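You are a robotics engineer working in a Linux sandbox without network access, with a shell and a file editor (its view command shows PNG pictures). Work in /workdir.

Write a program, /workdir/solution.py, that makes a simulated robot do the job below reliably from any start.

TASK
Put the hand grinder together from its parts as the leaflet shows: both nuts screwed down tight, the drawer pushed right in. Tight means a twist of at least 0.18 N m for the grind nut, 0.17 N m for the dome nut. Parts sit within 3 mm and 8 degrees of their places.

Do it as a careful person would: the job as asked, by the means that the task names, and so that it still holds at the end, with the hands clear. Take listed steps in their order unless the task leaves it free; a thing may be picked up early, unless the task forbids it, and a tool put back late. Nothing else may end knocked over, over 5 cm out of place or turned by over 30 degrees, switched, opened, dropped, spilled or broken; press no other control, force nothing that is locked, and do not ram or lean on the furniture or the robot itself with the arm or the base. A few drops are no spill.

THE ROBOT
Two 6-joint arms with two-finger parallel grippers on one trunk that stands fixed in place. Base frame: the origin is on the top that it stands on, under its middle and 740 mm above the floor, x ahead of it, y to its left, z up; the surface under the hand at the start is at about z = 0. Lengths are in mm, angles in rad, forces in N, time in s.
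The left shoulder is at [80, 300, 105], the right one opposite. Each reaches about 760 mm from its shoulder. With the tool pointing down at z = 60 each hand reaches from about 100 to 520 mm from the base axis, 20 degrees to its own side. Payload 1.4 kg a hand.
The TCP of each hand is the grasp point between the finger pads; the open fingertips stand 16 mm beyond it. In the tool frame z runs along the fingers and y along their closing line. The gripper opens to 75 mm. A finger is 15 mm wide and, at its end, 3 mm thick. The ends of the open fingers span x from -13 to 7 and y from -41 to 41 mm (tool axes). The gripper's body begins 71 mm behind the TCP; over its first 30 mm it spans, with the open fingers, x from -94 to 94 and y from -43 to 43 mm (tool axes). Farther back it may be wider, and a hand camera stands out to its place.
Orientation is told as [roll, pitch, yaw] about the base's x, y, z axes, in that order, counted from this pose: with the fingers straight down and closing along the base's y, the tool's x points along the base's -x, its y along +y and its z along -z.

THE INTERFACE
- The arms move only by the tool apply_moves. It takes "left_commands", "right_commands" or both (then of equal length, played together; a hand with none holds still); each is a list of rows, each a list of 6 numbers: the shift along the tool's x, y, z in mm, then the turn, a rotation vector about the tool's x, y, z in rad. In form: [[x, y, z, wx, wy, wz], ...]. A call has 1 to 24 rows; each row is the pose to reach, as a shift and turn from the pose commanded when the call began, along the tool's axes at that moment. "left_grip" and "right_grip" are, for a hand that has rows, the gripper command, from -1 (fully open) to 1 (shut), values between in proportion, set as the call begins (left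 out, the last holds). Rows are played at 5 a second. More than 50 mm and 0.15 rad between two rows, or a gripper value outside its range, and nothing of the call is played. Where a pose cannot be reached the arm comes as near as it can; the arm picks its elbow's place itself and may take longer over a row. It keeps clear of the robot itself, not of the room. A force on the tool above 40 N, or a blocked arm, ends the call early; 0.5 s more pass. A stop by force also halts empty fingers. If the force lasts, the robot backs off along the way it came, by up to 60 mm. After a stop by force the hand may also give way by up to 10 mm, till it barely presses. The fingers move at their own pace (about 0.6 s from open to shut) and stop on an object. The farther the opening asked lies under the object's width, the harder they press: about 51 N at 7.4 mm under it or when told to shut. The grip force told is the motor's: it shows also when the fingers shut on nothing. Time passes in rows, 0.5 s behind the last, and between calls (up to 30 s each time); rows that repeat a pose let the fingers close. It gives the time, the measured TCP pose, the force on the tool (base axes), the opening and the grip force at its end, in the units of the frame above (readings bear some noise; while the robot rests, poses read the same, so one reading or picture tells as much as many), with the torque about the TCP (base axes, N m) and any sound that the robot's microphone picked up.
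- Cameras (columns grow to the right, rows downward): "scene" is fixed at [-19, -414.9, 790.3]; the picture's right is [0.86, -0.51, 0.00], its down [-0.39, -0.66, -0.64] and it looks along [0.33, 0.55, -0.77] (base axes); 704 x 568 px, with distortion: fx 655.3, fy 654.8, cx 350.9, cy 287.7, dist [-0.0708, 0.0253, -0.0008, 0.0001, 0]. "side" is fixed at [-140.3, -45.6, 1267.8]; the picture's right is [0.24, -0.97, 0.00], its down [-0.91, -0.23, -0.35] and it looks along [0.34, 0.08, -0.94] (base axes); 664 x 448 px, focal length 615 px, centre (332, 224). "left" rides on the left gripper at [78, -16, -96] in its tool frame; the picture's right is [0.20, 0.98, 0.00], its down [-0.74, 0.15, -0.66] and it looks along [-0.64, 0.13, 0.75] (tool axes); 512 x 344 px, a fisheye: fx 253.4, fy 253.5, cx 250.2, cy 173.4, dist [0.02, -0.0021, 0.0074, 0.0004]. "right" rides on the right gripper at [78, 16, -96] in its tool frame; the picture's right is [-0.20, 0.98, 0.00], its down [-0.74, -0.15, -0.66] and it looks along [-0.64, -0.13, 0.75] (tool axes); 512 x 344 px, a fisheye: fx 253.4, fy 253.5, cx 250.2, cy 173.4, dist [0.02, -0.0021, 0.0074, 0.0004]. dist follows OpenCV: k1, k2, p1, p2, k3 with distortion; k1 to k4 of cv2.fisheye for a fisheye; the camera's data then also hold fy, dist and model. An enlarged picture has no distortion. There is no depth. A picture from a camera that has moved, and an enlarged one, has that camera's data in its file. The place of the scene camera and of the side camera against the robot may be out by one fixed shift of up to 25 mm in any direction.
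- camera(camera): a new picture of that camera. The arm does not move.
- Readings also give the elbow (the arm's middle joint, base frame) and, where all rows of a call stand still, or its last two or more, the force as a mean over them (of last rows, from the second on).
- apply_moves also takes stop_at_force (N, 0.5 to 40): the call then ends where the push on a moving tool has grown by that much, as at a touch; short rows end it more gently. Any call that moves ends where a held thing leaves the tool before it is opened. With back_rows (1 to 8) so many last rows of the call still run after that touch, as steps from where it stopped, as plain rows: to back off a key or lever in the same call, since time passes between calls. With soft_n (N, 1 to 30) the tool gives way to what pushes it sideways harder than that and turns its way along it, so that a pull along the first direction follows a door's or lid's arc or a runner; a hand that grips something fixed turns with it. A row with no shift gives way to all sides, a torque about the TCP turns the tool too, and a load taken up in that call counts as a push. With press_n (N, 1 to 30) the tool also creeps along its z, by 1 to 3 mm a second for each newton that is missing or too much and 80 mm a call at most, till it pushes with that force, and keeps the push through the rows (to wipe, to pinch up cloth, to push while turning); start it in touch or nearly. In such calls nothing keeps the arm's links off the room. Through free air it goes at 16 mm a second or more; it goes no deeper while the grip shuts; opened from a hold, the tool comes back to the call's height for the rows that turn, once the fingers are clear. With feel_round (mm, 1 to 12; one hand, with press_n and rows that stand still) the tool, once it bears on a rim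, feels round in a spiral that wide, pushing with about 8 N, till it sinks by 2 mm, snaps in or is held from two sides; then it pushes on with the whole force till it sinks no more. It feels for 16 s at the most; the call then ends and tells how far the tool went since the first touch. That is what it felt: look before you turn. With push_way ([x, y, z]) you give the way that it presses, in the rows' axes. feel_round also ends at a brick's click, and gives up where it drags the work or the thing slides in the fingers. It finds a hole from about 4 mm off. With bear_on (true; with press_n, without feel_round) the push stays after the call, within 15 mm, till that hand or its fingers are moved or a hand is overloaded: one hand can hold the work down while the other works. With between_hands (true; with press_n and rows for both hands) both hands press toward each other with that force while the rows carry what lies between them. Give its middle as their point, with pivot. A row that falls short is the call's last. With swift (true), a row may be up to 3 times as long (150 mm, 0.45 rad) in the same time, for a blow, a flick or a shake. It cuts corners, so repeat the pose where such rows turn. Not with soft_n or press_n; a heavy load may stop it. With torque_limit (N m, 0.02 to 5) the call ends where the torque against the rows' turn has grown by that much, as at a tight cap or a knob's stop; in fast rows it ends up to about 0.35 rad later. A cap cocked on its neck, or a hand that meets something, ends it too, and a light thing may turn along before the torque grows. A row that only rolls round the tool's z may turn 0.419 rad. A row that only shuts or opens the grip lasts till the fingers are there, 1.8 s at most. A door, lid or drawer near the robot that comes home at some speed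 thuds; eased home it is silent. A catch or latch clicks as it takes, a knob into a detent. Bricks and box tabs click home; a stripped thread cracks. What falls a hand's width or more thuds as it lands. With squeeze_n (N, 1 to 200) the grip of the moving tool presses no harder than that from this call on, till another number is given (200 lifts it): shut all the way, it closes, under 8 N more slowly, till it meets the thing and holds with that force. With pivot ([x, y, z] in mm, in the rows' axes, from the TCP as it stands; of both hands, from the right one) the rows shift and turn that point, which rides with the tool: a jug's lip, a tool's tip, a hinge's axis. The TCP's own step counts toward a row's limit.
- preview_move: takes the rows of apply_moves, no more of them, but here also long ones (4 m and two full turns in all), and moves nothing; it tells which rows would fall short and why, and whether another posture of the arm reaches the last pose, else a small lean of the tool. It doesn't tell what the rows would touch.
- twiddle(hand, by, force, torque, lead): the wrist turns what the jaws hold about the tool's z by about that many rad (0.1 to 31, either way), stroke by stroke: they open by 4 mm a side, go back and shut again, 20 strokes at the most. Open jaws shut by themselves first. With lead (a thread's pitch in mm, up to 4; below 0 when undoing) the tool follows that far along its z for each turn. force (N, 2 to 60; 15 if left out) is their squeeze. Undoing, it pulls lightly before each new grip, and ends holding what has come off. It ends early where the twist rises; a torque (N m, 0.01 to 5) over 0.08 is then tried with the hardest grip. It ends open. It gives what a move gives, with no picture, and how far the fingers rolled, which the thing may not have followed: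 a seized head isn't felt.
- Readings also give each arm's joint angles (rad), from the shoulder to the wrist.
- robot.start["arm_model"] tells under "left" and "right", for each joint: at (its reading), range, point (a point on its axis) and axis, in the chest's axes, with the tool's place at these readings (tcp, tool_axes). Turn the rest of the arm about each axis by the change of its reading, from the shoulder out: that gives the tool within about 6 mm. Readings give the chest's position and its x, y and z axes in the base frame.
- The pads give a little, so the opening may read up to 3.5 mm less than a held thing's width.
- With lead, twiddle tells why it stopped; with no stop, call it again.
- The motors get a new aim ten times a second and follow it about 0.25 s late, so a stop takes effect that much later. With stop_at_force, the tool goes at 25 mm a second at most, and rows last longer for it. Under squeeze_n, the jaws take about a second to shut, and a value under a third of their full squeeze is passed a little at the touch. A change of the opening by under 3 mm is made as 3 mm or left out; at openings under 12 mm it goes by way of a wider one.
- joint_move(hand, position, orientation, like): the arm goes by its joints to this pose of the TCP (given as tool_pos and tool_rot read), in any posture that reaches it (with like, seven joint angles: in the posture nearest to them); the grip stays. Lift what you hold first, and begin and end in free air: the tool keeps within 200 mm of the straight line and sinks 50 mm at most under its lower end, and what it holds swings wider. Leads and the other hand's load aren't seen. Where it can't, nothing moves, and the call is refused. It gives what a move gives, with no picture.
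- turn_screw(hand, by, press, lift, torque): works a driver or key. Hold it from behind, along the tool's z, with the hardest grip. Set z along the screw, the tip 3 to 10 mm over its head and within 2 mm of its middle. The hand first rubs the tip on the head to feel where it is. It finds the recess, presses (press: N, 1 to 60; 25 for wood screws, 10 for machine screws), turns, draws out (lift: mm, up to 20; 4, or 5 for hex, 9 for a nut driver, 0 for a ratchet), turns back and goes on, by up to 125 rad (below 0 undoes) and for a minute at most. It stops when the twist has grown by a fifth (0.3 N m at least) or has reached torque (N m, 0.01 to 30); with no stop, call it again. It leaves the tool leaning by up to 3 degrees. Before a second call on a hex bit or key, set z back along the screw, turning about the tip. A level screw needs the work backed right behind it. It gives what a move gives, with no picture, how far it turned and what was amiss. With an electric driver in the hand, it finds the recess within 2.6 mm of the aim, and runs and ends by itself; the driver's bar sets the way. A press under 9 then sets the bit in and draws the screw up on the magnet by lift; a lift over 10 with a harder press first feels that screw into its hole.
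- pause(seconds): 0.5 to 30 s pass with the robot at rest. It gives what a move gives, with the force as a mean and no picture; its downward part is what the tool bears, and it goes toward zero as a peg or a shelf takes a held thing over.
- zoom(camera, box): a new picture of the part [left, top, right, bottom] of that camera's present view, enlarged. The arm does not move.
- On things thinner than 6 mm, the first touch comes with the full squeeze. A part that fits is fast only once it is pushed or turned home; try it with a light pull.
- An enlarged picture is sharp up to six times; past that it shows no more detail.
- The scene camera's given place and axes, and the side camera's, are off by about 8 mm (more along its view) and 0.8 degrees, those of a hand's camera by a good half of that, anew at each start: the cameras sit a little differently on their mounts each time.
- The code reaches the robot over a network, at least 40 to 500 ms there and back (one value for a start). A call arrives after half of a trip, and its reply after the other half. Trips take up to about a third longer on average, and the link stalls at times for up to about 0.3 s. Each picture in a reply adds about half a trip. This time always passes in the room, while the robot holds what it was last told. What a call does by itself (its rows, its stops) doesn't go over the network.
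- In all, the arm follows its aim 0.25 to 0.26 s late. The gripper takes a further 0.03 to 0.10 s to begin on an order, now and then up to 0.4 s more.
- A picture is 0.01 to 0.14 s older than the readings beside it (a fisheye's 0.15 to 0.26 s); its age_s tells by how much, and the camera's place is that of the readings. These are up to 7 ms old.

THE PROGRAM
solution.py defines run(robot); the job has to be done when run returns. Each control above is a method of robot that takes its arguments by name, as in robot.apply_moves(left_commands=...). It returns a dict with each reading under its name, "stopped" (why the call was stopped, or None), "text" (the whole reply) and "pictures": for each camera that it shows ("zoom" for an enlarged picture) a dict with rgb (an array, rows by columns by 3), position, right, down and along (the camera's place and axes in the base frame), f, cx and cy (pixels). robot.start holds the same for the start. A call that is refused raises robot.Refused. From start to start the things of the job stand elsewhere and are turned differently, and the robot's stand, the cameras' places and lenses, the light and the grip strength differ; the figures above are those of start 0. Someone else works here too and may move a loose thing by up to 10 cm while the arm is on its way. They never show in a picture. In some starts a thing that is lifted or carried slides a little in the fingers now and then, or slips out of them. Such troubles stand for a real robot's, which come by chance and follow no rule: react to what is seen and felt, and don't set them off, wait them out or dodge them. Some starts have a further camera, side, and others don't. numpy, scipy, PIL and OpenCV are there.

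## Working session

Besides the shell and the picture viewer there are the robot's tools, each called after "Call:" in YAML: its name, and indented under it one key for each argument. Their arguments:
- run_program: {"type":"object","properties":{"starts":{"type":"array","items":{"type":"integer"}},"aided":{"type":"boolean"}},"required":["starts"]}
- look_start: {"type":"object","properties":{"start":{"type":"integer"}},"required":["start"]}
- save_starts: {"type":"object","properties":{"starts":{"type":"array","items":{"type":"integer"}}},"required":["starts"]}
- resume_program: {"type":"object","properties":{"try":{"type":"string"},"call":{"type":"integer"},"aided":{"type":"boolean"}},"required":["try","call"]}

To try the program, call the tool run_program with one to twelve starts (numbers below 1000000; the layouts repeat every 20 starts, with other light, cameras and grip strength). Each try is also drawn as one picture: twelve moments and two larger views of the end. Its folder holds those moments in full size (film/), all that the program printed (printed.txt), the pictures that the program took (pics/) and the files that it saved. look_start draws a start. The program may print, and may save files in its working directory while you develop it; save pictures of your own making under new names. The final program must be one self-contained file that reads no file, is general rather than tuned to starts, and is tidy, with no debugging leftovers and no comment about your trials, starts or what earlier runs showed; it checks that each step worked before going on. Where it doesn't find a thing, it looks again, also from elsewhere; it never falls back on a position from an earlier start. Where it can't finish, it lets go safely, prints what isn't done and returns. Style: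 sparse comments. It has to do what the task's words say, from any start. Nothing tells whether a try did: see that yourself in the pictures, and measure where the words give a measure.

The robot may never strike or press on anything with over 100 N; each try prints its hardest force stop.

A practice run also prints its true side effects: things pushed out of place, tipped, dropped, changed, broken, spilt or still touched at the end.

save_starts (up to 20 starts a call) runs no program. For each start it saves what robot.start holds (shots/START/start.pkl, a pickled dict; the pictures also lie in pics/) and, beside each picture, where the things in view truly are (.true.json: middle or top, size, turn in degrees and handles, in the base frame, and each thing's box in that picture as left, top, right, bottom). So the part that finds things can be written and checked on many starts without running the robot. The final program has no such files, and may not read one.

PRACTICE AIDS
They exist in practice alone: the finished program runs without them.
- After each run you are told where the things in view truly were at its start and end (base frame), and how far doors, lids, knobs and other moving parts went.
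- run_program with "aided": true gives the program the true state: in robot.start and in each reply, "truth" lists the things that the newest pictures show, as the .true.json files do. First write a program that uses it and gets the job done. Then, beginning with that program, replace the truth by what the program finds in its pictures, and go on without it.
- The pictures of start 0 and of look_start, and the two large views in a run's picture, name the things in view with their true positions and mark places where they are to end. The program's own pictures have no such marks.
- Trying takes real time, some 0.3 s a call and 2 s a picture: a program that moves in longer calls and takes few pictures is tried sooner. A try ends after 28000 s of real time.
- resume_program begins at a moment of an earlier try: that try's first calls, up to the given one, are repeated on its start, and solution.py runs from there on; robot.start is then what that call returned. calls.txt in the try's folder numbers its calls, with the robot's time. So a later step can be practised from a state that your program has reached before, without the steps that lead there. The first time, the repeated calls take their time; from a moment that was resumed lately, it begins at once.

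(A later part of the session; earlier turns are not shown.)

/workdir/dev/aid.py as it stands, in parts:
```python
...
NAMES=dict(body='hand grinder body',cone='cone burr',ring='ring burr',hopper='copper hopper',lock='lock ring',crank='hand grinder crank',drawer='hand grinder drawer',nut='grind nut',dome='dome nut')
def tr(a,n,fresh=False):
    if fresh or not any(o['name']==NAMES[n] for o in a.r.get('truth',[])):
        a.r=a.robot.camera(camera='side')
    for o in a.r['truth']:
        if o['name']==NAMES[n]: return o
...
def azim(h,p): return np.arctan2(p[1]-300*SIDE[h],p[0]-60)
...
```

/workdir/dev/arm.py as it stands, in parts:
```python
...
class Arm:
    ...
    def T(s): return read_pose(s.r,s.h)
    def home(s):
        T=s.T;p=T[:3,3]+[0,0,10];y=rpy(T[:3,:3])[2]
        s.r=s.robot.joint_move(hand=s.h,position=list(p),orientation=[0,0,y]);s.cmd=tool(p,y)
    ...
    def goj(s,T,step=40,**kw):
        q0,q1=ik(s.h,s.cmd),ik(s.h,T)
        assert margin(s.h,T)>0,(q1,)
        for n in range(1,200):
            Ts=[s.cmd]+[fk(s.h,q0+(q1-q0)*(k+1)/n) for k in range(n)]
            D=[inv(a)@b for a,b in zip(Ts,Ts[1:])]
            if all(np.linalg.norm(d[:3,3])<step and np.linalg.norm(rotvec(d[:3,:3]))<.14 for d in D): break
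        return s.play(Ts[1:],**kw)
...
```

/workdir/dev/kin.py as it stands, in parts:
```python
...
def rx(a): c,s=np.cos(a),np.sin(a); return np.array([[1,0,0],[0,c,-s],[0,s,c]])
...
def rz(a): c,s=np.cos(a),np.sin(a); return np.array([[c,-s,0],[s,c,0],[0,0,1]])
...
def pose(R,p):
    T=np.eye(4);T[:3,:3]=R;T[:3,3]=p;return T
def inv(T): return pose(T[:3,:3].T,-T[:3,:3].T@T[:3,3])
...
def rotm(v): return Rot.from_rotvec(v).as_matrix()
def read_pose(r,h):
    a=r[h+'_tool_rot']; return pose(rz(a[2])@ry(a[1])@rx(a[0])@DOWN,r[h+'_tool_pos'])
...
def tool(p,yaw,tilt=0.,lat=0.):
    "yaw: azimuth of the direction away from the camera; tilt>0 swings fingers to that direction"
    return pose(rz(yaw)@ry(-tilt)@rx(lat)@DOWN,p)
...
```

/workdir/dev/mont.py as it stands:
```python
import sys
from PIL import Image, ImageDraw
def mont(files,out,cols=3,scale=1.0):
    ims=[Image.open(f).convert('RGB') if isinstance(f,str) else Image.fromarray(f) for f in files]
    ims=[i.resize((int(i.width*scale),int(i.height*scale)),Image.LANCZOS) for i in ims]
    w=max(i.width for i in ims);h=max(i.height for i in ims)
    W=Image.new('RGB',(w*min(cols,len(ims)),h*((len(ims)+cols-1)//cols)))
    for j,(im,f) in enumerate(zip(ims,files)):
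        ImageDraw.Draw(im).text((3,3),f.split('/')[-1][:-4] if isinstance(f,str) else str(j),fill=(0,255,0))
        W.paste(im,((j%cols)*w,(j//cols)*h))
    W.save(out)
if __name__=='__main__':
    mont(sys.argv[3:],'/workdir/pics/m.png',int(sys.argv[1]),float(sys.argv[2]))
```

```bash
cd /workdir; cat >> dev/aid.py <<'EOF'
CAMT={h:None for h in SIDE}
def cam_in_tool(h):
    s=pickle.load(open('/workdir/shots/5/start.pkl','rb'));P=s['pictures'][h]
    return inv(read_pose(s,h))@pose(np.array([P['right'],P['down'],P['along']]).T,P['position'])
CAMT={h:cam_in_tool(h) for h in SIDE}
def hand_px(a,p):
    c=(inv(a.T@CAMT[a.h])@np.r_[p,1])[:3];th=np.arctan2(np.hypot(c[0],c[1]),c[2]);th*=1+.02*th**2-.0021*th**4+.0074*th**6
    return np.array([250.2,173.4])+253.4*th*c[:2]/np.hypot(c[0],c[1]),np.linalg.norm(c)
def hzoom(a,p,rad):
    (u,v),d=hand_px(a,p);k=253*rad/d
    box=[int(max(0,u-k)),int(max(0,v-k)),int(min(512,u+k)),int(min(344,v+k))]
    if box[2]-box[0]<10 or box[3]-box[1]<10: print('out of view');return None
    return a.robot.zoom(camera=a.h,box=box)
EOF
cat > /workdir/solution.py <<'EOF'
import sys; sys.path.insert(0,'/workdir/dev')
from aid import *
def run(robot):
    log=[]
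    L=Arm(robot,'left');R=Arm(robot,'right')
    P={n:tr(L,n) for n in NAMES}
    def pic(a,tag,p,rad):
        a.r=robot.pause(seconds=0.5)
        r=hzoom(a,p,rad)
        if r: log.append((tag,a.h,a.cmd,r))
    for a,sg,names in ((L,1,['cone','hopper','lock','ring']),(R,-1,['dome','nut','crank','drawer'])):
        a.home();home=a.cmd.copy()
        for n in names:
            c=np.array(P[n]['centre']);top=P[n]['foot_top_z'][1];az=azim(a.h,c);rad=max(P[n]['size'])*.6+18
            u=np.array([np.cos(az),np.sin(az),0])
            a.goj(tool([c[0],c[1],125],az,.3))
            for t,dz,back,dy in ((.15,55,0,0),(.6,25,0,0),(.6,25,15,.7)):
                a.goj(tool(np.array([c[0],c[1],top+dz])-back*u,az+dy*sg,t));pic(a,n,c,rad)
            a.goj(tool([c[0],c[1],125],az,.3))
        B=np.array(P['body']['centre']);az=azim(a.h,B);u=np.array([np.cos(az),np.sin(az),0]);B[2]=0
        for d,z,t,dy in [(130,60,.5,0),(120,140,.3,0),(120,140,.1,.5),(120,140,.3,-.5),(60,215,.4,0),(120,140,.3,0)]:
            a.goj(tool(B-(d+30)*u+[0,0,z+20*(z<100)],az+dy,t));pic(a,'body',B+[0,0,80],100)
        a.goj(home)
    pickle.dump((P,log),open('log.pkl','wb'))
EOF
```

```text
(no output)
```

Call:
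run_program:
  starts: [5]
  aided: true

```text
start 5: the program ran to its end; ended at 135 s after 128 calls; force stops 0; side effects: none; picture: runs/008_start5/film.png
truly, at the start (base frame, mm): hand grinder body middle [384.0, 21.0, 93.0], turned -85.0 degrees; cone burr middle [331.0, 252.0, 21.0], turned -78.0 degrees; ring burr middle [249.0, 7.0, 20.0], turned 43.0 degrees; copper hopper middle [424.0, 227.0, 36.0], turned -85.0 degrees; lock ring middle [311.0, 120.0, 15.0], turned 36.0 degrees; hand grinder crank middle [313.0, -190.0, 28.0], turned 81.0 degrees; hand grinder drawer middle [431.0, -141.0, 31.0], turned -85.0 degrees; grind nut middle [255.0, -92.0, 15.0], turned -85.0 degrees; dome nut middle [228.0, -182.0, 20.0], turned 118.0 degrees; green staff t-shirt middle [349.0, 478.0, 40.0], its own corners (two of the hem, then the upper outer ends) [[426.0, 378.0, 2.0], [228.0, 478.0, 2.0], [236.0, 462.0, 19.0], [401.0, 486.0, 1.0]], the middle of its top edge [270.0, 524.0, 11.0], 14% lying open; grinder parts board middle [346.0, 17.0, 5.0], turned -85.0 degrees; grinder leaflet middle [623.0, 18.0, 133.0], turned -83.0 degrees
truly, at the end (base frame, mm): hand grinder body middle [384.0, 21.0, 93.0], turned -85.0 degrees; cone burr middle [331.0, 252.0, 21.0], turned -78.0 degrees; ring burr middle [249.0, 7.0, 20.0], turned 43.0 degrees; copper hopper middle [424.0, 227.0, 36.0], turned -85.0 degrees; lock ring middle [311.0, 120.0, 15.0], turned 36.0 degrees; hand grinder crank middle [313.0, -190.0, 28.0], turned 81.0 degrees; hand grinder drawer middle [432.0, -143.0, 31.0], turned -86.0 degrees; grind nut middle [255.0, -92.0, 15.0], turned -85.0 degrees; dome nut middle [228.0, -182.0, 20.0], turned 118.0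 degrees; green staff t-shirt middle [349.0, 478.0, 40.0], its own corners (two of the hem, then the upper outer ends) [[426.0, 378.0, 2.0], [228.0, 478.0, 2.0], [236.0, 462.0, 19.0], [401.0, 486.0, 1.0]], the middle of its top edge [270.0, 524.0, 11.0], 14% lying open; grinder parts board middle [346.0, 17.0, 5.0], turned -85.0 degrees; grinder leaflet middle [623.0, 18.0, 133.0], turned -83.0 degrees; label printer cover middle [782.0, 496.0, 246.0], turned to -0.0 degrees (shut 0.0, open 100.0)
truly, parts that move: label printer cover turns from 0 (shut) to 100 (open) degrees: -0 at the start, -0 to -0 on the way, -0 at the end
   !! None ["right hand out of reach, approached as far as the arm can: row 3 (row 3: the arm would meet the robot's body; short by 3.0 mm and 0.052 rad)"]
   !! None ['right hand out of reach, approached as far as the arm can: row 6 (row 6: joint 4 at its end (1 is at the shoulder); short by 11.0 mm and 0.035 rad)']
```

```bash
cd /workdir/dev; cat > v0.py <<'EOF'
from aid import *
import cv2
from mont import mont
P,log=pickle.load(open('../runs/008_start5/log.pkl','rb'))
print([(i,t[0]) for i,t in enumerate(log)])
ims=[np.ascontiguousarray(t[3]['pictures']['zoom']['rgb'][::-1,::-1]) for t in log]
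mont(ims[:24],'../pics/m.png',6,.66)
mont(ims[24:],'../pics/m2.png',6,.66)
for t in log[:3]: print({k:v for k,v in t[3]['pictures']['zoom'].items() if k!='rgb'},t[3]['pictures']['zoom']['rgb'].shape)
EOF
python3 v0.py
```

```text
[(0, 'cone'), (1, 'cone'), (2, 'cone'), (3, 'hopper'), (4, 'hopper'), (5, 'hopper'), (6, 'lock'), (7, 'lock'), (8, 'lock'), (9, 'ring'), (10, 'ring'), (11, 'ring'), (12, 'body'), (13, 'body'), (14, 'body'), (15, 'body'), (16, 'body'), (17, 'body'), (18, 'dome'), (19, 'dome'), (20, 'dome'), (21, 'nut'), (22, 'nut'), (23, 'nut'), (24, 'crank'), (25, 'crank'), (26, 'crank'), (27, 'drawer'), (28, 'drawer'), (29, 'drawer'), (30, 'body'), (31, 'body'), (32, 'body'), (33, 'body'), (34, 'body'), (35, 'body')]
{'position': array([238.7, 252.5, 172.9]), 'right': array([-0.022,  0.999, -0.031]), 'down': array([0.645, 0.038, 0.763]), 'along': array([ 0.764, -0.003, -0.646]), 'f': 1121.7, 'cx': 241.7, 'cy': 651.2, 'age_s': 0.234} (512, 512, 3)
{'position': array([212.5, 256.4,  93.3]), 'right': array([ 0.007,  0.993, -0.115]), 'down': array([0.26 , 0.109, 0.959]), 'along': array([ 0.966, -0.036, -0.258]), 'f': 885.5, 'cx': 217.4, 'cy': 541.1, 'age_s': 0.218} (512, 512, 3)
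{'position': array([221.6, 182.5,  92.2]), 'right': array([-0.631,  0.767, -0.12 ]), 'down': array([0.128, 0.255, 0.959]), 'along': array([ 0.765,  0.589, -0.259]), 'f': 960.4, 'cx': 306.8, 'cy': 524.8, 'age_s': 0.21} (512, 512, 3)
```

View /workdir/pics/m.png

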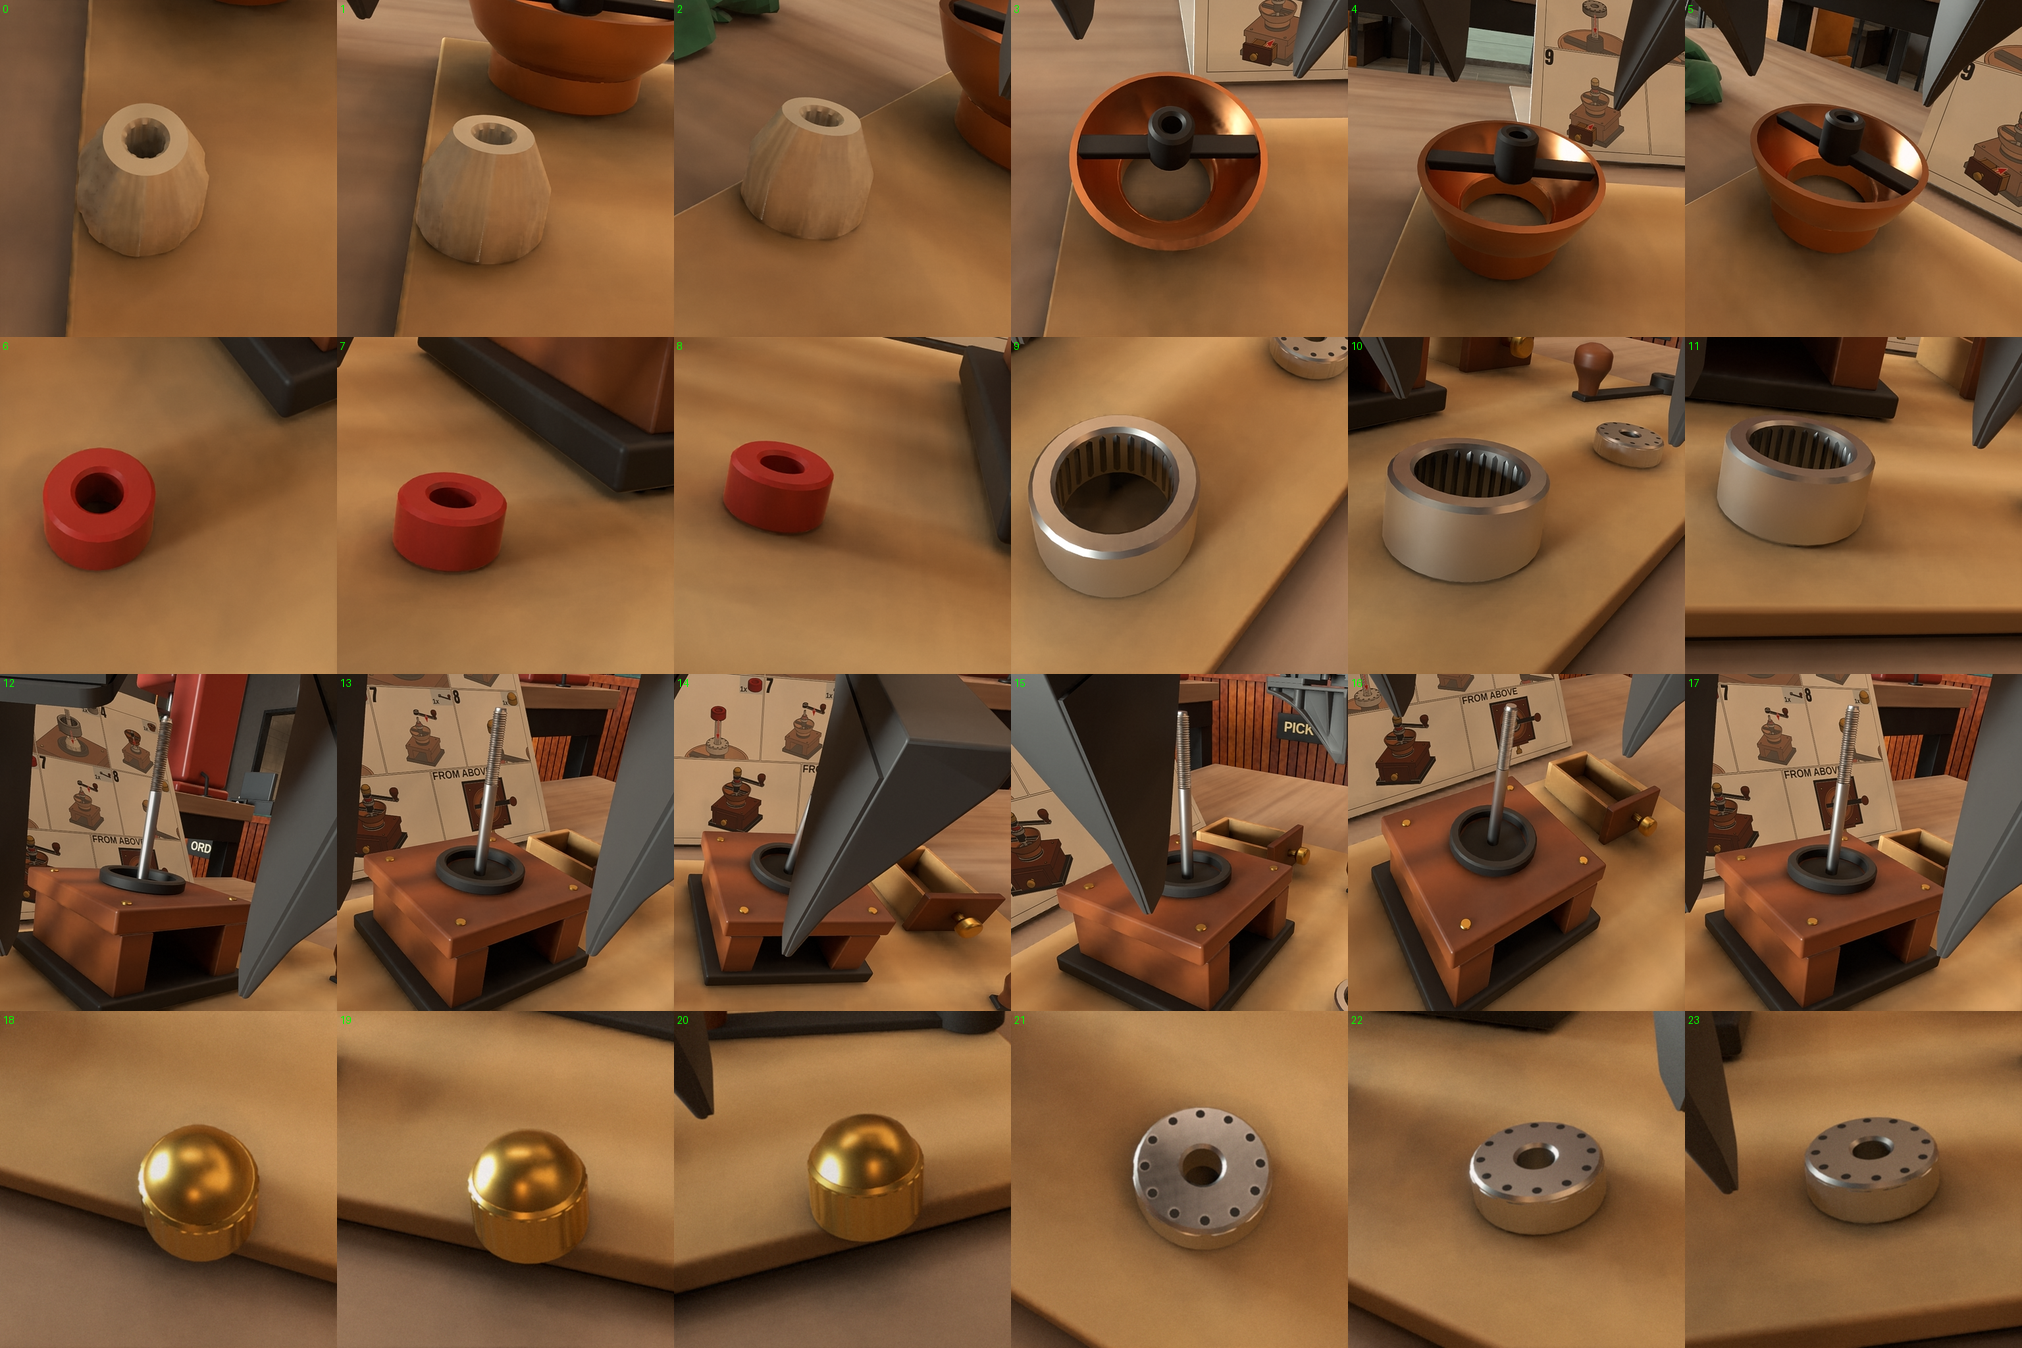

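```bash
cd /workdir/dev; python3 - <<'EOF'
import pickle,numpy as np
from mont import mont
P,log=pickle.load(open('../runs/008_start5/log.pkl','rb'))
ims=[np.ascontiguousarray(t[3]['pictures']['zoom']['rgb'][::-1,::-1]) for t in log]
mont(ims[24:30],'../pics/m2.png',3,1)
EOF
```

```text
(no output)
```

View /workdir/pics/m2.png

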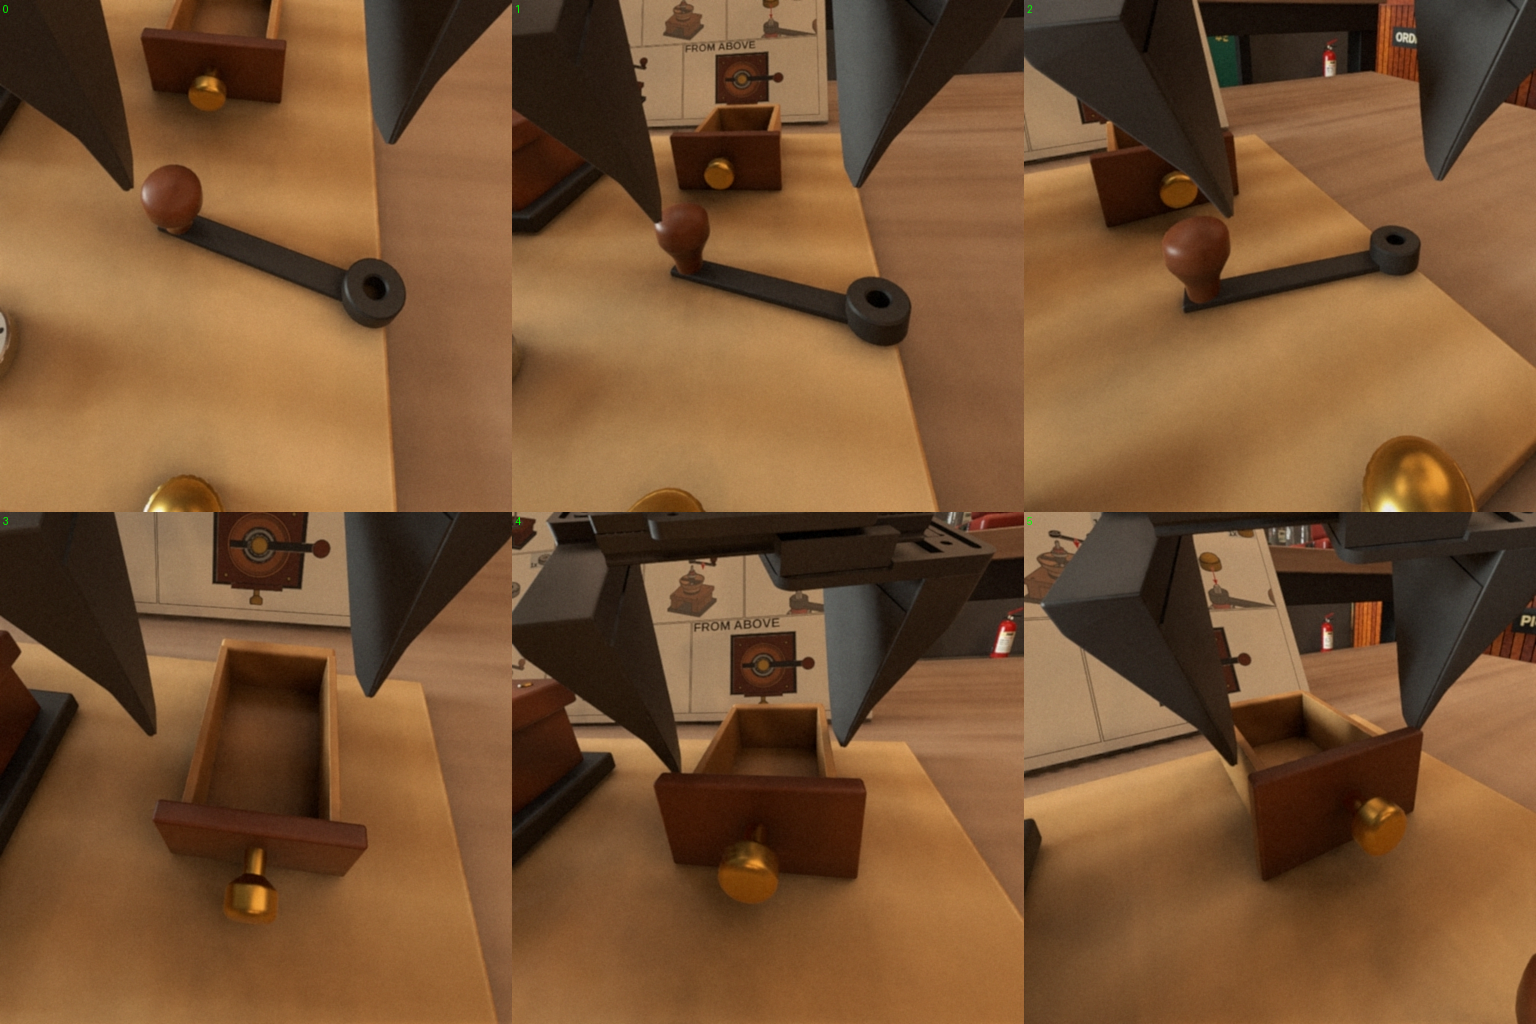

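```bash
cd /workdir/dev; cat > vis.py <<'EOF'
from kin import *
import cv2

def unit(v):
    return v / (np.linalg.norm(v, axis=-1, keepdims=True) + 1e-12)

def apply(T, points):
    return np.asarray(points, float) @ T[:3, :3].T + T[:3, 3]

class Piece:
    """A turned solid from its (radius, height) outline, or with `half` a block."""
    def __init__(self, outline, frame=np.eye(4), half=None):
        self.outline, self.frame, self.half = np.array(outline, float), frame, half
        self.low = self.outline[:, 1].min() - 1
        cells = np.round((self.outline - [0, self.low]) * 4).astype(np.int32)
        self.raster = np.zeros((cells[:, 1].max() + 6, cells[:, 0].max() + 6), np.uint8)
        cv2.fillPoly(self.raster, [cells], 1)
        self.raster = cv2.erode(self.raster, np.ones((3, 3), np.uint8))

    def holds(self, points):
        p = apply(inv(self.frame), points)
        if self.half is not None:
            z = self.outline[:, 1]
            return (np.abs(p[..., :2]) < np.array(self.half) - .3).all(-1) & (p[..., 2] > z.min() + .3) & (p[..., 2] < z.max() - .3)
        col = np.minimum(np.hypot(p[..., 0], p[..., 1]) * 4 + .5, self.raster.shape[1] - 1).astype(int)
        row = np.clip((p[..., 2] - self.low) * 4 + .5, 0, self.raster.shape[0] - 1).astype(int)
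        return self.raster[row, col] > 0

    def corners(self):
        if self.half is None:
            a = np.arange(48) * 2 * np.pi / 48
            ring = np.c_[np.cos(a), np.sin(a)]
        else:
            ring = np.array([[1, 1], [-1, 1], [-1, -1], [1, -1]]) * self.half
        r, z = self.outline.T
        return apply(self.frame, np.dstack([r[:, None, None] * ring, np.tile(z[:, None], len(ring))]))

    def edges(self):
        """Rows of start, end and the normals of the two faces that meet there."""
        v = self.corners()
        nxt, up = np.roll(v, -1, 1), np.roll(v, -1, 0)
        normal = unit(np.cross(np.roll(up, -1, 1) - v, up - nxt))
        rings = np.dstack([v, nxt, normal, np.roll(normal, 1, 0)])
        sides = np.dstack([v, up, normal, np.roll(normal, 1, 1)])
        e = np.vstack([rings.reshape(-1, 12), sides.reshape(-1, 12)])
        keep = (np.linalg.norm(e[:, :3] - e[:, 3:6], axis=1) > .05) & (np.abs(e[:, 6:9] - e[:, 9:]).max(1) > 1e-4)
        return e[keep & (np.linalg.norm(e[:, 6:9], axis=1) > .5) & (np.linalg.norm(e[:, 9:], axis=1) > .5)]

def turned(outline, at=(0, 0, 0), R=np.eye(3)):
    return Piece(outline, pose(R, at))

def block(x0, x1, y0, y1, z0, z1):
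    return Piece([(0, z0), (1, z0), (1, z1), (0, z1)], pose(np.eye(3), [(x0 + x1) / 2, (y0 + y1) / 2, 0]), ((x1 - x0) / 2, (y1 - y0) / 2))

class Shape:
    def __init__(self, pieces, spacing=1.5):
        self.pieces = pieces
        e = np.vstack([p.edges() for p in pieces])
        length = np.linalg.norm(e[:, 3:6] - e[:, :3], axis=1)
        count = np.ceil(length / spacing + .0137).astype(int)
        t = np.concatenate([(np.arange(n) + .5) / n for n in count])[:, None]
        e = np.repeat(e, count, 0)
        self.point = e[:, :3] * (1 - t) + e[:, 3:6] * t
        self.along = unit(e[:, 3:6] - e[:, :3])
        self.n1, self.n2 = e[:, 6:9], e[:, 9:]
        self.weight = np.repeat(length / count / spacing, count)
        self.sharp = (self.n1 * self.n2).sum(1) < .8
        self.middle = (self.point.min(0) + self.point.max(0)) / 2
        self.radius = np.linalg.norm(self.point - self.middle, axis=1).max()

    def holds(self, points):
        return np.any([p.holds(points) for p in self.pieces], 0)

    def seen_edges(self, eye):
        """Indices of the edge samples that show from `eye` (own frame), and which are outline."""
        ray = unit(eye - self.point)
        f1, f2 = (ray * self.n1).sum(1) > 0, (ray * self.n2).sum(1) > 0
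        idx = np.flatnonzero((f1 != f2) | (self.sharp & f1))
        steps = np.cumsum(np.linspace(.6, 3, int(self.radius * .9) + 4))
        idx = idx[~self.holds(self.point[idx, None] + ray[idx, None] * steps[:, None]).any(1)]
        return idx, f1[idx] != f2[idx]

def camera_pose(pic):
    u, _, vt = np.linalg.svd(np.array([pic["right"], pic["down"], pic["along"]], float).T)
    return pose(u @ vt, pic["position"])

def to_pixels(pic, c):
    """Points in a camera's axes to pixels of its picture."""
    k = pic.get("dist")
    if pic.get("model") == "fisheye":
        r = np.hypot(c[..., 0], c[..., 1]) + 1e-9
        t = np.arctan2(r, c[..., 2])
        xy = c[..., :2] * (t * (1 + k[0] * t**2 + k[1] * t**4 + k[2] * t**6 + k[3] * t**8) / r)[..., None]
    else:
        xy = c[..., :2] / np.maximum(c[..., 2:], 1e-3)
        if k is not None:
            x, y = np.clip(xy[..., 0], -1.2, 1.2), np.clip(xy[..., 1], -1.2, 1.2)
            r2 = x * x + y * y
            g = 1 + k[0] * r2 + k[1] * r2**2 + k[4] * r2**3
            xy = np.stack([x * g + 2 * k[2] * x * y + k[3] * (r2 + 2 * x * x), y * g + k[2] * (r2 + 2 * y * y) + 2 * k[3] * x * y], -1)
    return xy * [pic["f"], pic.get("fy", pic["f"])] + [pic["cx"], pic["cy"]]

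class View:
    """An upright pinhole cut-out of a picture, aimed at a point."""
    def __init__(self, pic, target, reach, size=256, cam=None):
        cam = camera_pose(pic) if cam is None else cam
        d = np.asarray(target, float) - cam[:3, 3]
        z = unit(d)
        x = unit(np.cross(cam[:3, 1], z)) * -1
        self.T = pose(np.c_[x, np.cross(z, x), z], cam[:3, 3])
        self.size, self.mid = size, (size - 1) / 2
        self.f = size / 2 * np.linalg.norm(d) / reach
        self.scale = size / 2 / reach
        g = (np.arange(size) - self.mid) / self.f
        rays = np.dstack([*np.meshgrid(g, g), np.ones((size, size))]) @ (cam[:3, :3].T @ self.T[:3, :3]).T
        uv = (to_pixels(pic, rays) - .5).astype(np.float32)
        rgb = pic["rgb"]
        coarse = np.linalg.norm(uv[size // 2, size // 2 + 1] - uv[size // 2, size // 2])
        if coarse > 1.2:
            rgb = cv2.GaussianBlur(rgb, (0, 0), .45 * coarse)
        self.rgb = cv2.remap(rgb, uv[..., 0], uv[..., 1], cv2.INTER_CUBIC, borderMode=cv2.BORDER_REPLICATE)
        self.valid = (uv > 2).all(-1) & (uv[..., 0] < rgb.shape[1] - 3) & (uv[..., 1] < rgb.shape[0] - 3)
        self.tone = np.log(self.rgb.astype(np.float32) + 20)
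        self.tone += (self.tone - self.tone.mean(2, keepdims=True)) * 1.5
        self.cache = {}

    def project(self, points):
        c = apply(inv(self.T), points)
        return c[..., :2] / np.maximum(c[..., 2:], 1) * self.f + self.mid

    def gradient(self, blur):
        if blur not in self.cache:
            smooth = cv2.GaussianBlur(self.tone, (0, 0), blur)
            self.cache[blur] = [cv2.Sobel(smooth, -1, *d, scale=blur / 8) for d in ((1, 0), (0, 1))]
        return self.cache[blur]

    def shows(self, uv):
        i = np.round(uv).astype(int)
        inside = ((i >= 0) & (i < self.size)).all(-1)
        i = np.clip(i, 0, self.size - 1)
        return inside & self.valid[i[..., 1], i[..., 0]]

    def samples(self, shape, T):
        """Visible edge samples: indices, pixels, picture normals, weights."""
        idx, rim = shape.seen_edges(apply(inv(T), self.T[:3, 3]))
        p = apply(T, shape.point[idx])
        uv = self.project(p)
        step = self.project(p + shape.along[idx] @ T[:3, :3].T * .1) - uv
        weight = shape.weight[idx] * np.minimum(np.linalg.norm(step, axis=1) * 10 / self.scale, 1) * np.where(rim, 1, .5)
        return idx, uv, unit(step)[:, ::-1] * [1, -1], weight

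    def edge_peaks(self, uv, normal, span, blur):
        """Offsets and strengths of the picture's edges along each normal."""
        gx, gy = self.gradient(blur)
        d = np.arange(-span, span + 1)
        tangent = normal[:, ::-1] * [1, -1]
        at = uv[:, None] + normal[:, None] * d[:, None]
        sx = sy = 0
        for k in (-2, 0, 2):
            m = (at + tangent[:, None] * k).astype(np.float32)
            sx = sx + cv2.remap(gx, m[..., 0], m[..., 1], cv2.INTER_LINEAR) / 3
            sy = sy + cv2.remap(gy, m[..., 0], m[..., 1], cv2.INTER_LINEAR) / 3
        across, along = (np.linalg.norm(sx * v[:, 0, None, None] + sy * v[:, 1, None, None], axis=2) for v in (normal, tangent))
        a, b, c = across[:, :-2], across[:, 1:-1], across[:, 2:]
        peak = (b > a) & (b >= c) & self.shows(at[:, 1:-1])
        offset = d[1:-1] + np.where(peak, (a - c) / (2 * (a - 2 * b + c) - 1e-9), 0)
        e = np.maximum(b - 1.5 * along[:, 1:-1], 0) ** 2
        return offset, peak * e / (e + EDGE**2)
EDGE=.03

def nudge(T, centre, step):
    R = rotm(step[3:])
    return pose(R, centre - R @ centre + step[:3]) @ T

def fit(shape, T, views, up=None, up_sd=.03, height=None, height_sd=3, place_sd=15, spreads=(5, 2.5, 1.2), extra=None):
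    """Slide a shape onto the edges in the views. Returns its pose and the share of edges found."""
    start = apply(T, shape.middle)
    for spread in spreads:
        rows = []
        for view in views:
            idx, uv, normal, weight = view.samples(shape, T)
            ok = view.shows(uv)
            if ok.sum() > 5:
                peaks = view.edge_peaks(uv[ok], normal[ok], int(2.5 * spread) + 2, 1.6 if spread > 3 else 1.1)
                rows.append((view, shape.point[idx[ok]], uv[ok], normal[ok], weight[ok], *peaks))
        if not rows:
            return T, 0.
        for sigma in np.geomspace(spread, max(spread / 2, .7), 6):
            centre = apply(T, shape.middle)
            H = np.diag([place_sd**-2] * 3 + [4.] * 3)
            g = np.r_[(start - centre) / place_sd**2, 0, 0, 0]
            found = total = 0
            for view, points, uv, normal, weight, offset, strength in rows:
                p = apply(T, points)
                c = apply(inv(view.T), p)
                gap = offset - ((view.project(p) - uv) * normal).sum(1)[:, None]
                share = strength * np.exp(-gap**2 / (2 * sigma**2))
                mass = share.sum(1) + .15
                move = np.c_[normal, -(normal * c[:, :2]).sum(1) / c[:, 2]] * (view.f / c[:, 2:]) @ view.T[:3, :3].T
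                J = np.c_[move, np.cross(p - centre, move)]
                w = weight / mass / sigma**2 * .3
                H += J.T @ (J * (w * share.sum(1))[:, None])
                g += J.T @ (w * (share * gap).sum(1))
                found += weight @ (strength * np.exp(-gap**2 / 2)).max(1)
                total += weight.sum()
            if up is not None:
                axis = T[:3, 2]
                H[3:, 3:] += (np.eye(3) - np.outer(axis, axis)) / up_sd**2
                g[3:] += np.cross(axis, up) / up_sd**2
            if height is not None:
                H[2, 2] += height_sd**-2
                g[2] += (height - centre[2]) / height_sd**2
            T = nudge(T, centre, np.linalg.solve(H, g) * 1.3)
    if extra is not None: extra.update(rows=rows,H=H)
    return T, found / total

def match(shape, T, view, span=None, blur=1.3):
    """Shift a shape across the view to where most of its edges are found."""
    if "bins" not in view.cache:
        gx, gy = view.gradient(blur)
        maps = []
        for a in np.arange(8) * np.pi / 8:
            c, s = np.float32(np.cos(a)), np.float32(np.sin(a))
            e = np.maximum(np.linalg.norm(gx * c + gy * s, axis=2) - 1.2 * np.linalg.norm(gy * c - gx * s, axis=2), 0) ** 2
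            e = (e / (e + EDGE**2) * view.valid).astype(np.float32)
            maps.append(np.pad(e - .6 * cv2.blur(e, (15, 15)), view.size))
        view.cache["bins"] = maps
    span = view.size // 2 if span is None else min(int(span * view.scale), view.size // 2)
    _, uv, normal, weight = view.samples(shape, T)
    keep = (np.abs(uv - view.mid) < view.size * .99).all(1)
    bins = np.round(np.arctan2(normal[:, 1], normal[:, 0]) * 8 / np.pi).astype(int) % 8
    corner = np.round(uv).astype(int) + view.size - span
    score = np.zeros((2 * span + 1,) * 2, np.float32)
    for b, (u, v), w in zip(bins[keep], corner[keep], weight[keep]):
        cv2.scaleAdd(view.cache["bins"][b][v:v + 2 * span + 1, u:u + 2 * span + 1], float(w), score, score)
    _, best, _, at = cv2.minMaxLoc(score)
    c = apply(inv(view.T), apply(T, shape.middle))
    new = unit(np.r_[c[:2] / c[2] + (np.array(at) - span) / view.f, 1]) @ view.T[:3, :3].T
    old = unit(c) @ view.T[:3, :3].T
    return nudge(T, view.T[:3, 3], np.r_[0, 0, 0, np.cross(old, new)]), best / weight.sum()

def draw(view, items, k=1.5):
    im = cv2.resize(view.rgb, None, fx=k, fy=k, interpolation=cv2.INTER_CUBIC)
    for shape, T in items:
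        _, uv, n, w = view.samples(shape, T)
        for u, v in uv:
            cv2.circle(im, (int(((u + .5) * k - .5) * 16), int(((v + .5) * k - .5) * 16)), 8, (0, 255, 255), -1, cv2.LINE_AA, 4)
    return im
EOF
cat > models.py <<'EOF'
from vis import *
def tube(ri,ro,h,ci,co,z=0):
    return [(ri+ci,z),(ro-co,z),(ro,z+co),(ro,z+h-co),(ro-co,z+h),(ri+ci,z+h),(ri,z+h-ci),(ri,z+ci)]
def cone(ri=4.5,c=.8,r0=13.7,r1=14.2,z1=9.1,r2=9,h=22): return Shape([turned([(ri+c,0),(r0,0),(r1,z1),(r2,h),(ri+c,h),(ri,h-c),(ri,c)])])
def ring(ri=16,ro=22,h=20,ci=1,co=1.2): return Shape([turned(tube(ri,ro,h,ci,co))],2)
def lock(ri=4.5,ro=10,h=10,ci=.8,co=.8): return Shape([turned(tube(ri,ro,h,ci,co))])
def nut(ri=4.2,ro=14.6,h=10,ci=.8,co=1): return Shape([turned(tube(ri,ro,h,ci,co))])
def dome(ro=12,z1=11.1,rd=11,z2=12.1,h=20,e=1.):
    a=np.linspace(0,np.pi/2,8)
    return Shape([turned([(5,0),(ro-.8,0),(ro,.8),(ro,z1)]+[(rd*max(np.cos(t),0)**e,z2+(h-z2)*np.sin(t)) for t in a]+[(0,13),(4.2,13),(4.2,.8)])])
def hopper(r0=26,z0=12.1,r1=30,z1=13,ro=43.5,zr=38,zt=40,ri=41,rb=23,zb=14,bw=6,b0=34,b1=38,hr=8.5,h0=34,h=52,hi=4.5):
    return Shape([turned([(rb,0),(r0,0),(r0,z0),(r1,z1),(ro,zr),(ro,zt),(ri,zt),(rb,zb)]),block(-40,40,-bw,bw,b0,b1),turned(tube(hi,hr,h-h0,.7,.9,h0))],2.5)
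def crank(hr=12,hh=12,hi=4.5,aw=7,a0=0.,a1=4,ax=90,kx=84,r0=5,r1=6.5,z1=12,r2=11,z2=22,r3=12,z3=27,r4=10,z4=33,h=36):
    return Shape([turned(tube(hi,hr,hh,.6,.8)),block(9,ax,-aw,aw,a0,a1),turned([(0,3),(r0,3),(r1,z1),(r2,z2),(r3,z3),(r4,z4),(5,h-.5),(0,h)],(kx,0,0))],2)
def drawer(w=29,l=88,h=35,t=4,fw=36,ft=8,fh=41,kz=20,kr=9,k0=12,k1=21,sr=3.5,fl=4):
    k=rx(np.pi/2)
    return Shape([block(-w,-w+t,0,l,0,h),block(w-t,w,0,l,0,h),block(-w,w,l-t,l,0,h),block(-w,w,0,l,0,fl),block(-fw,fw,-ft,0,0,fh),
      turned([(0,0),(sr,0),(sr,k0),(kr,k0+1.1),(kr,k1-1.1),(kr-1,k1),(0,k1)],(0,-ft,kz),k)],3)
def body(bw=63,bf=56,bh=10,w=52,wf=52,ow=30,t0=52,t1=66,tw=56,sx=44,sr=3,ro=28,ri=22.7,rh=71,sh=166,r=4,fz=65):
    s=[turned([(0,t1-1),(sr,t1-1),(sr,t1+.6),(0,t1+1.1)],(x*sx,y*sx,0)) for x in (-1,1) for y in (-1,1)]
    return Shape([block(-bw,bw,-bf,bw,0,bh),block(-w,-ow,-wf,w,bh-1,t0+1),block(ow,w,-wf,w,bh-1,t0+1),block(-w,w,w-10,w,bh-1,t0+1),block(-tw,tw,-tw,tw,t0,t1),
      turned([(ri,t1-.1),(ro,t1-.1),(ro,rh-1),(ro-1,rh),(ri+1,rh),(ri,rh-1)]),turned([(0,60),(r,60),(r,sh-1),(r-1,sh),(0,sh)])]+s,4)
MAKE=dict(cone=cone,ring=ring,lock=lock,nut=nut,dome=dome,hopper=hopper,crank=crank,drawer=drawer,body=body)
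EOF
cat > v1.py <<'EOF'
from aid import *
from models import *
from mont import mont
import inspect,time,sys
P,log=pickle.load(open('../runs/008_start5/log.pkl','rb'))
def truepose(o,shape):
    R=rz(np.radians(o['yaw']));return pose(R,np.array(o['centre'])-R@shape.middle)
if __name__=='__main__':
  ims=[];out={}
  for i,(n,h,cmd,r) in enumerate(log):
    if i in (14,15): continue
    sh=MAKE[n]();T=truepose(P[n],sh);c=apply(T,sh.middle)
    t0=time.time()
    v=View(r['pictures']['zoom'],c,sh.radius+16,160);T1,s0=match(sh,T,v,span=22)
    T1,s1=fit(sh,T1,[v],up=[0,0,1],up_sd=.08)
    v=View(r['pictures']['zoom'],apply(T1,sh.middle),sh.radius*1.1+2,320 if sh.radius>30 else 220)
    T1,s=fit(sh,T1,[v],up=[0,0,1],up_sd=.08)
    print(i,n,round(s0,2),round(s1,2),round(s,2),(apply(T1,sh.middle)-c).round(1),np.degrees(T1[:2,2]).round(1),round(time.time()-t0,2))
    ims.append(draw(v,[(sh,T1)],330/v.size));out[i]=T1
  mont(ims,'../pics/m.png',6);pickle.dump(out,open('fit1.pkl','wb'))
EOF
python3 v1.py
```

```text
0 cone 0.51 0.65 0.57 [-6.   5.4  4.1] [ 4.  -2.4] 0.1
1 cone 0.51 0.65 0.62 [-4.6  4.6 -4.5] [ 3.6 -2.6] 0.07
2 cone 0.43 0.58 0.56 [-6.7  2.8 -0.7] [ 3.3 -2.2] 0.07
3 hopper 0.49 0.64 0.53 [-4.8  5.6  0.7] [ 3.7 -2.3] 0.18
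4 hopper 0.47 0.58 0.45 [-4.4  4.6 -7.1] [ 3.8 -2.5] 0.17
5 hopper 0.43 0.6 0.46 [-3.7  5.  -5.1] [ 4. -3.] 0.17
6 lock 0.59 0.76 0.74 [-1.8 14.5  7.5] [ 2.2 -3.3] 0.07
7 lock 0.62 0.79 0.79 [-0.1 11.5 -3.6] [ 2.1 -3.4] 0.07
8 lock 0.59 0.84 0.81 [ 0.9 11.5 -1.5] [ 2.  -4.1] 0.07
9 ring 0.35 0.7 0.65 [ 6.8 17.8  7.1] [ 1.4 -3.9] 0.09
10 ring 0.43 0.68 0.69 [ 5.1 15.7 -1.2] [ 1.  -3.6] 0.08
11 ring 0.51 0.65 0.68 [ 5.9 15.4  1.3] [ 0.8 -4. ] 0.09
12 body 0.39 0.56 0.46 [  7.9   7.3 -14.7] [ 1.5 -3.6] 0.83
13 body 0.4 0.56 0.5 [  6.2  10.4 -11.7] [ 2.8 -4.2] 0.86
16 body 0.43 0.59 0.56 [  3.9  15.2 -10.1] [ 3.7 -4.7] 0.91
17 body 0.39 0.57 0.49 [  5.    8.9 -11.6] [ 2.7 -4.2] 0.82
18 dome 0.53 0.75 0.65 [ 0.  -7.1 -1.1] [1.9 2.8] 0.06
19 dome 0.59 0.78 0.62 [ 0.  -5.6 -3. ] [1.1 0.5] 0.07
20 dome 0.62 0.76 0.65 [-1.1 -4.1 -0.2] [ 3.3 -1.6] 0.07
21 nut 0.46 0.66 0.6 [-0.9 -8.1  6.5] [-0.8  0.6] 0.08
22 nut 0.51 0.74 0.72 [-0.5 -7.2  0.4] [0.2 0.4] 0.08
23 nut 0.55 0.76 0.75 [-2.7 -3.5  2. ] [-0.4  0.6] 0.08
24 crank 0.58 0.65 0.5 [-2.5 -8.6  1.1] [-5.1 -1.5] 0.13
25 crank 0.57 0.64 0.52 [ 0.3 -5.4 -5.4] [ 2.9 -1.3] 0.13
26 crank 0.55 0.65 0.49 [ 4.8 -4.5 -5.2] [8.8 2. ] 0.13
27 drawer 0.49 0.6 0.6 [-0.6 -5.3 -3.7] [0.2 1.5] 0.21
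28 drawer 0.5 0.64 0.54 [ 0.9 -3.3 -5.8] [0.4 0.8] 0.21
29 drawer 0.38 0.53 0.41 [  4.3 -10.4  -7.5] [1.4 5.4] 0.23
30 body 0.35 0.54 0.44 [10.7 -1.6 -5.8] [-0.5  0.1] 0.81
31 body 0.37 0.54 0.52 [ 8.5 -5.8 -4.8] [0.6 0.7] 0.86
32 body 0.25 0.35 0.35 [ 7.7 -3.9 -4.1] [1.9 1.1] 0.87
33 body 0.38 0.52 0.46 [ 7.7 -7.  -3.8] [0.4 0.7] 0.84
34 body 0.48 0.62 0.58 [ 8.7 -6.8 -3.9] [2.4 2. ] 0.87
35 body 0.38 0.54 0.52 [ 8.3 -5.8 -4.7] [0.6 0.6] 0.82
```

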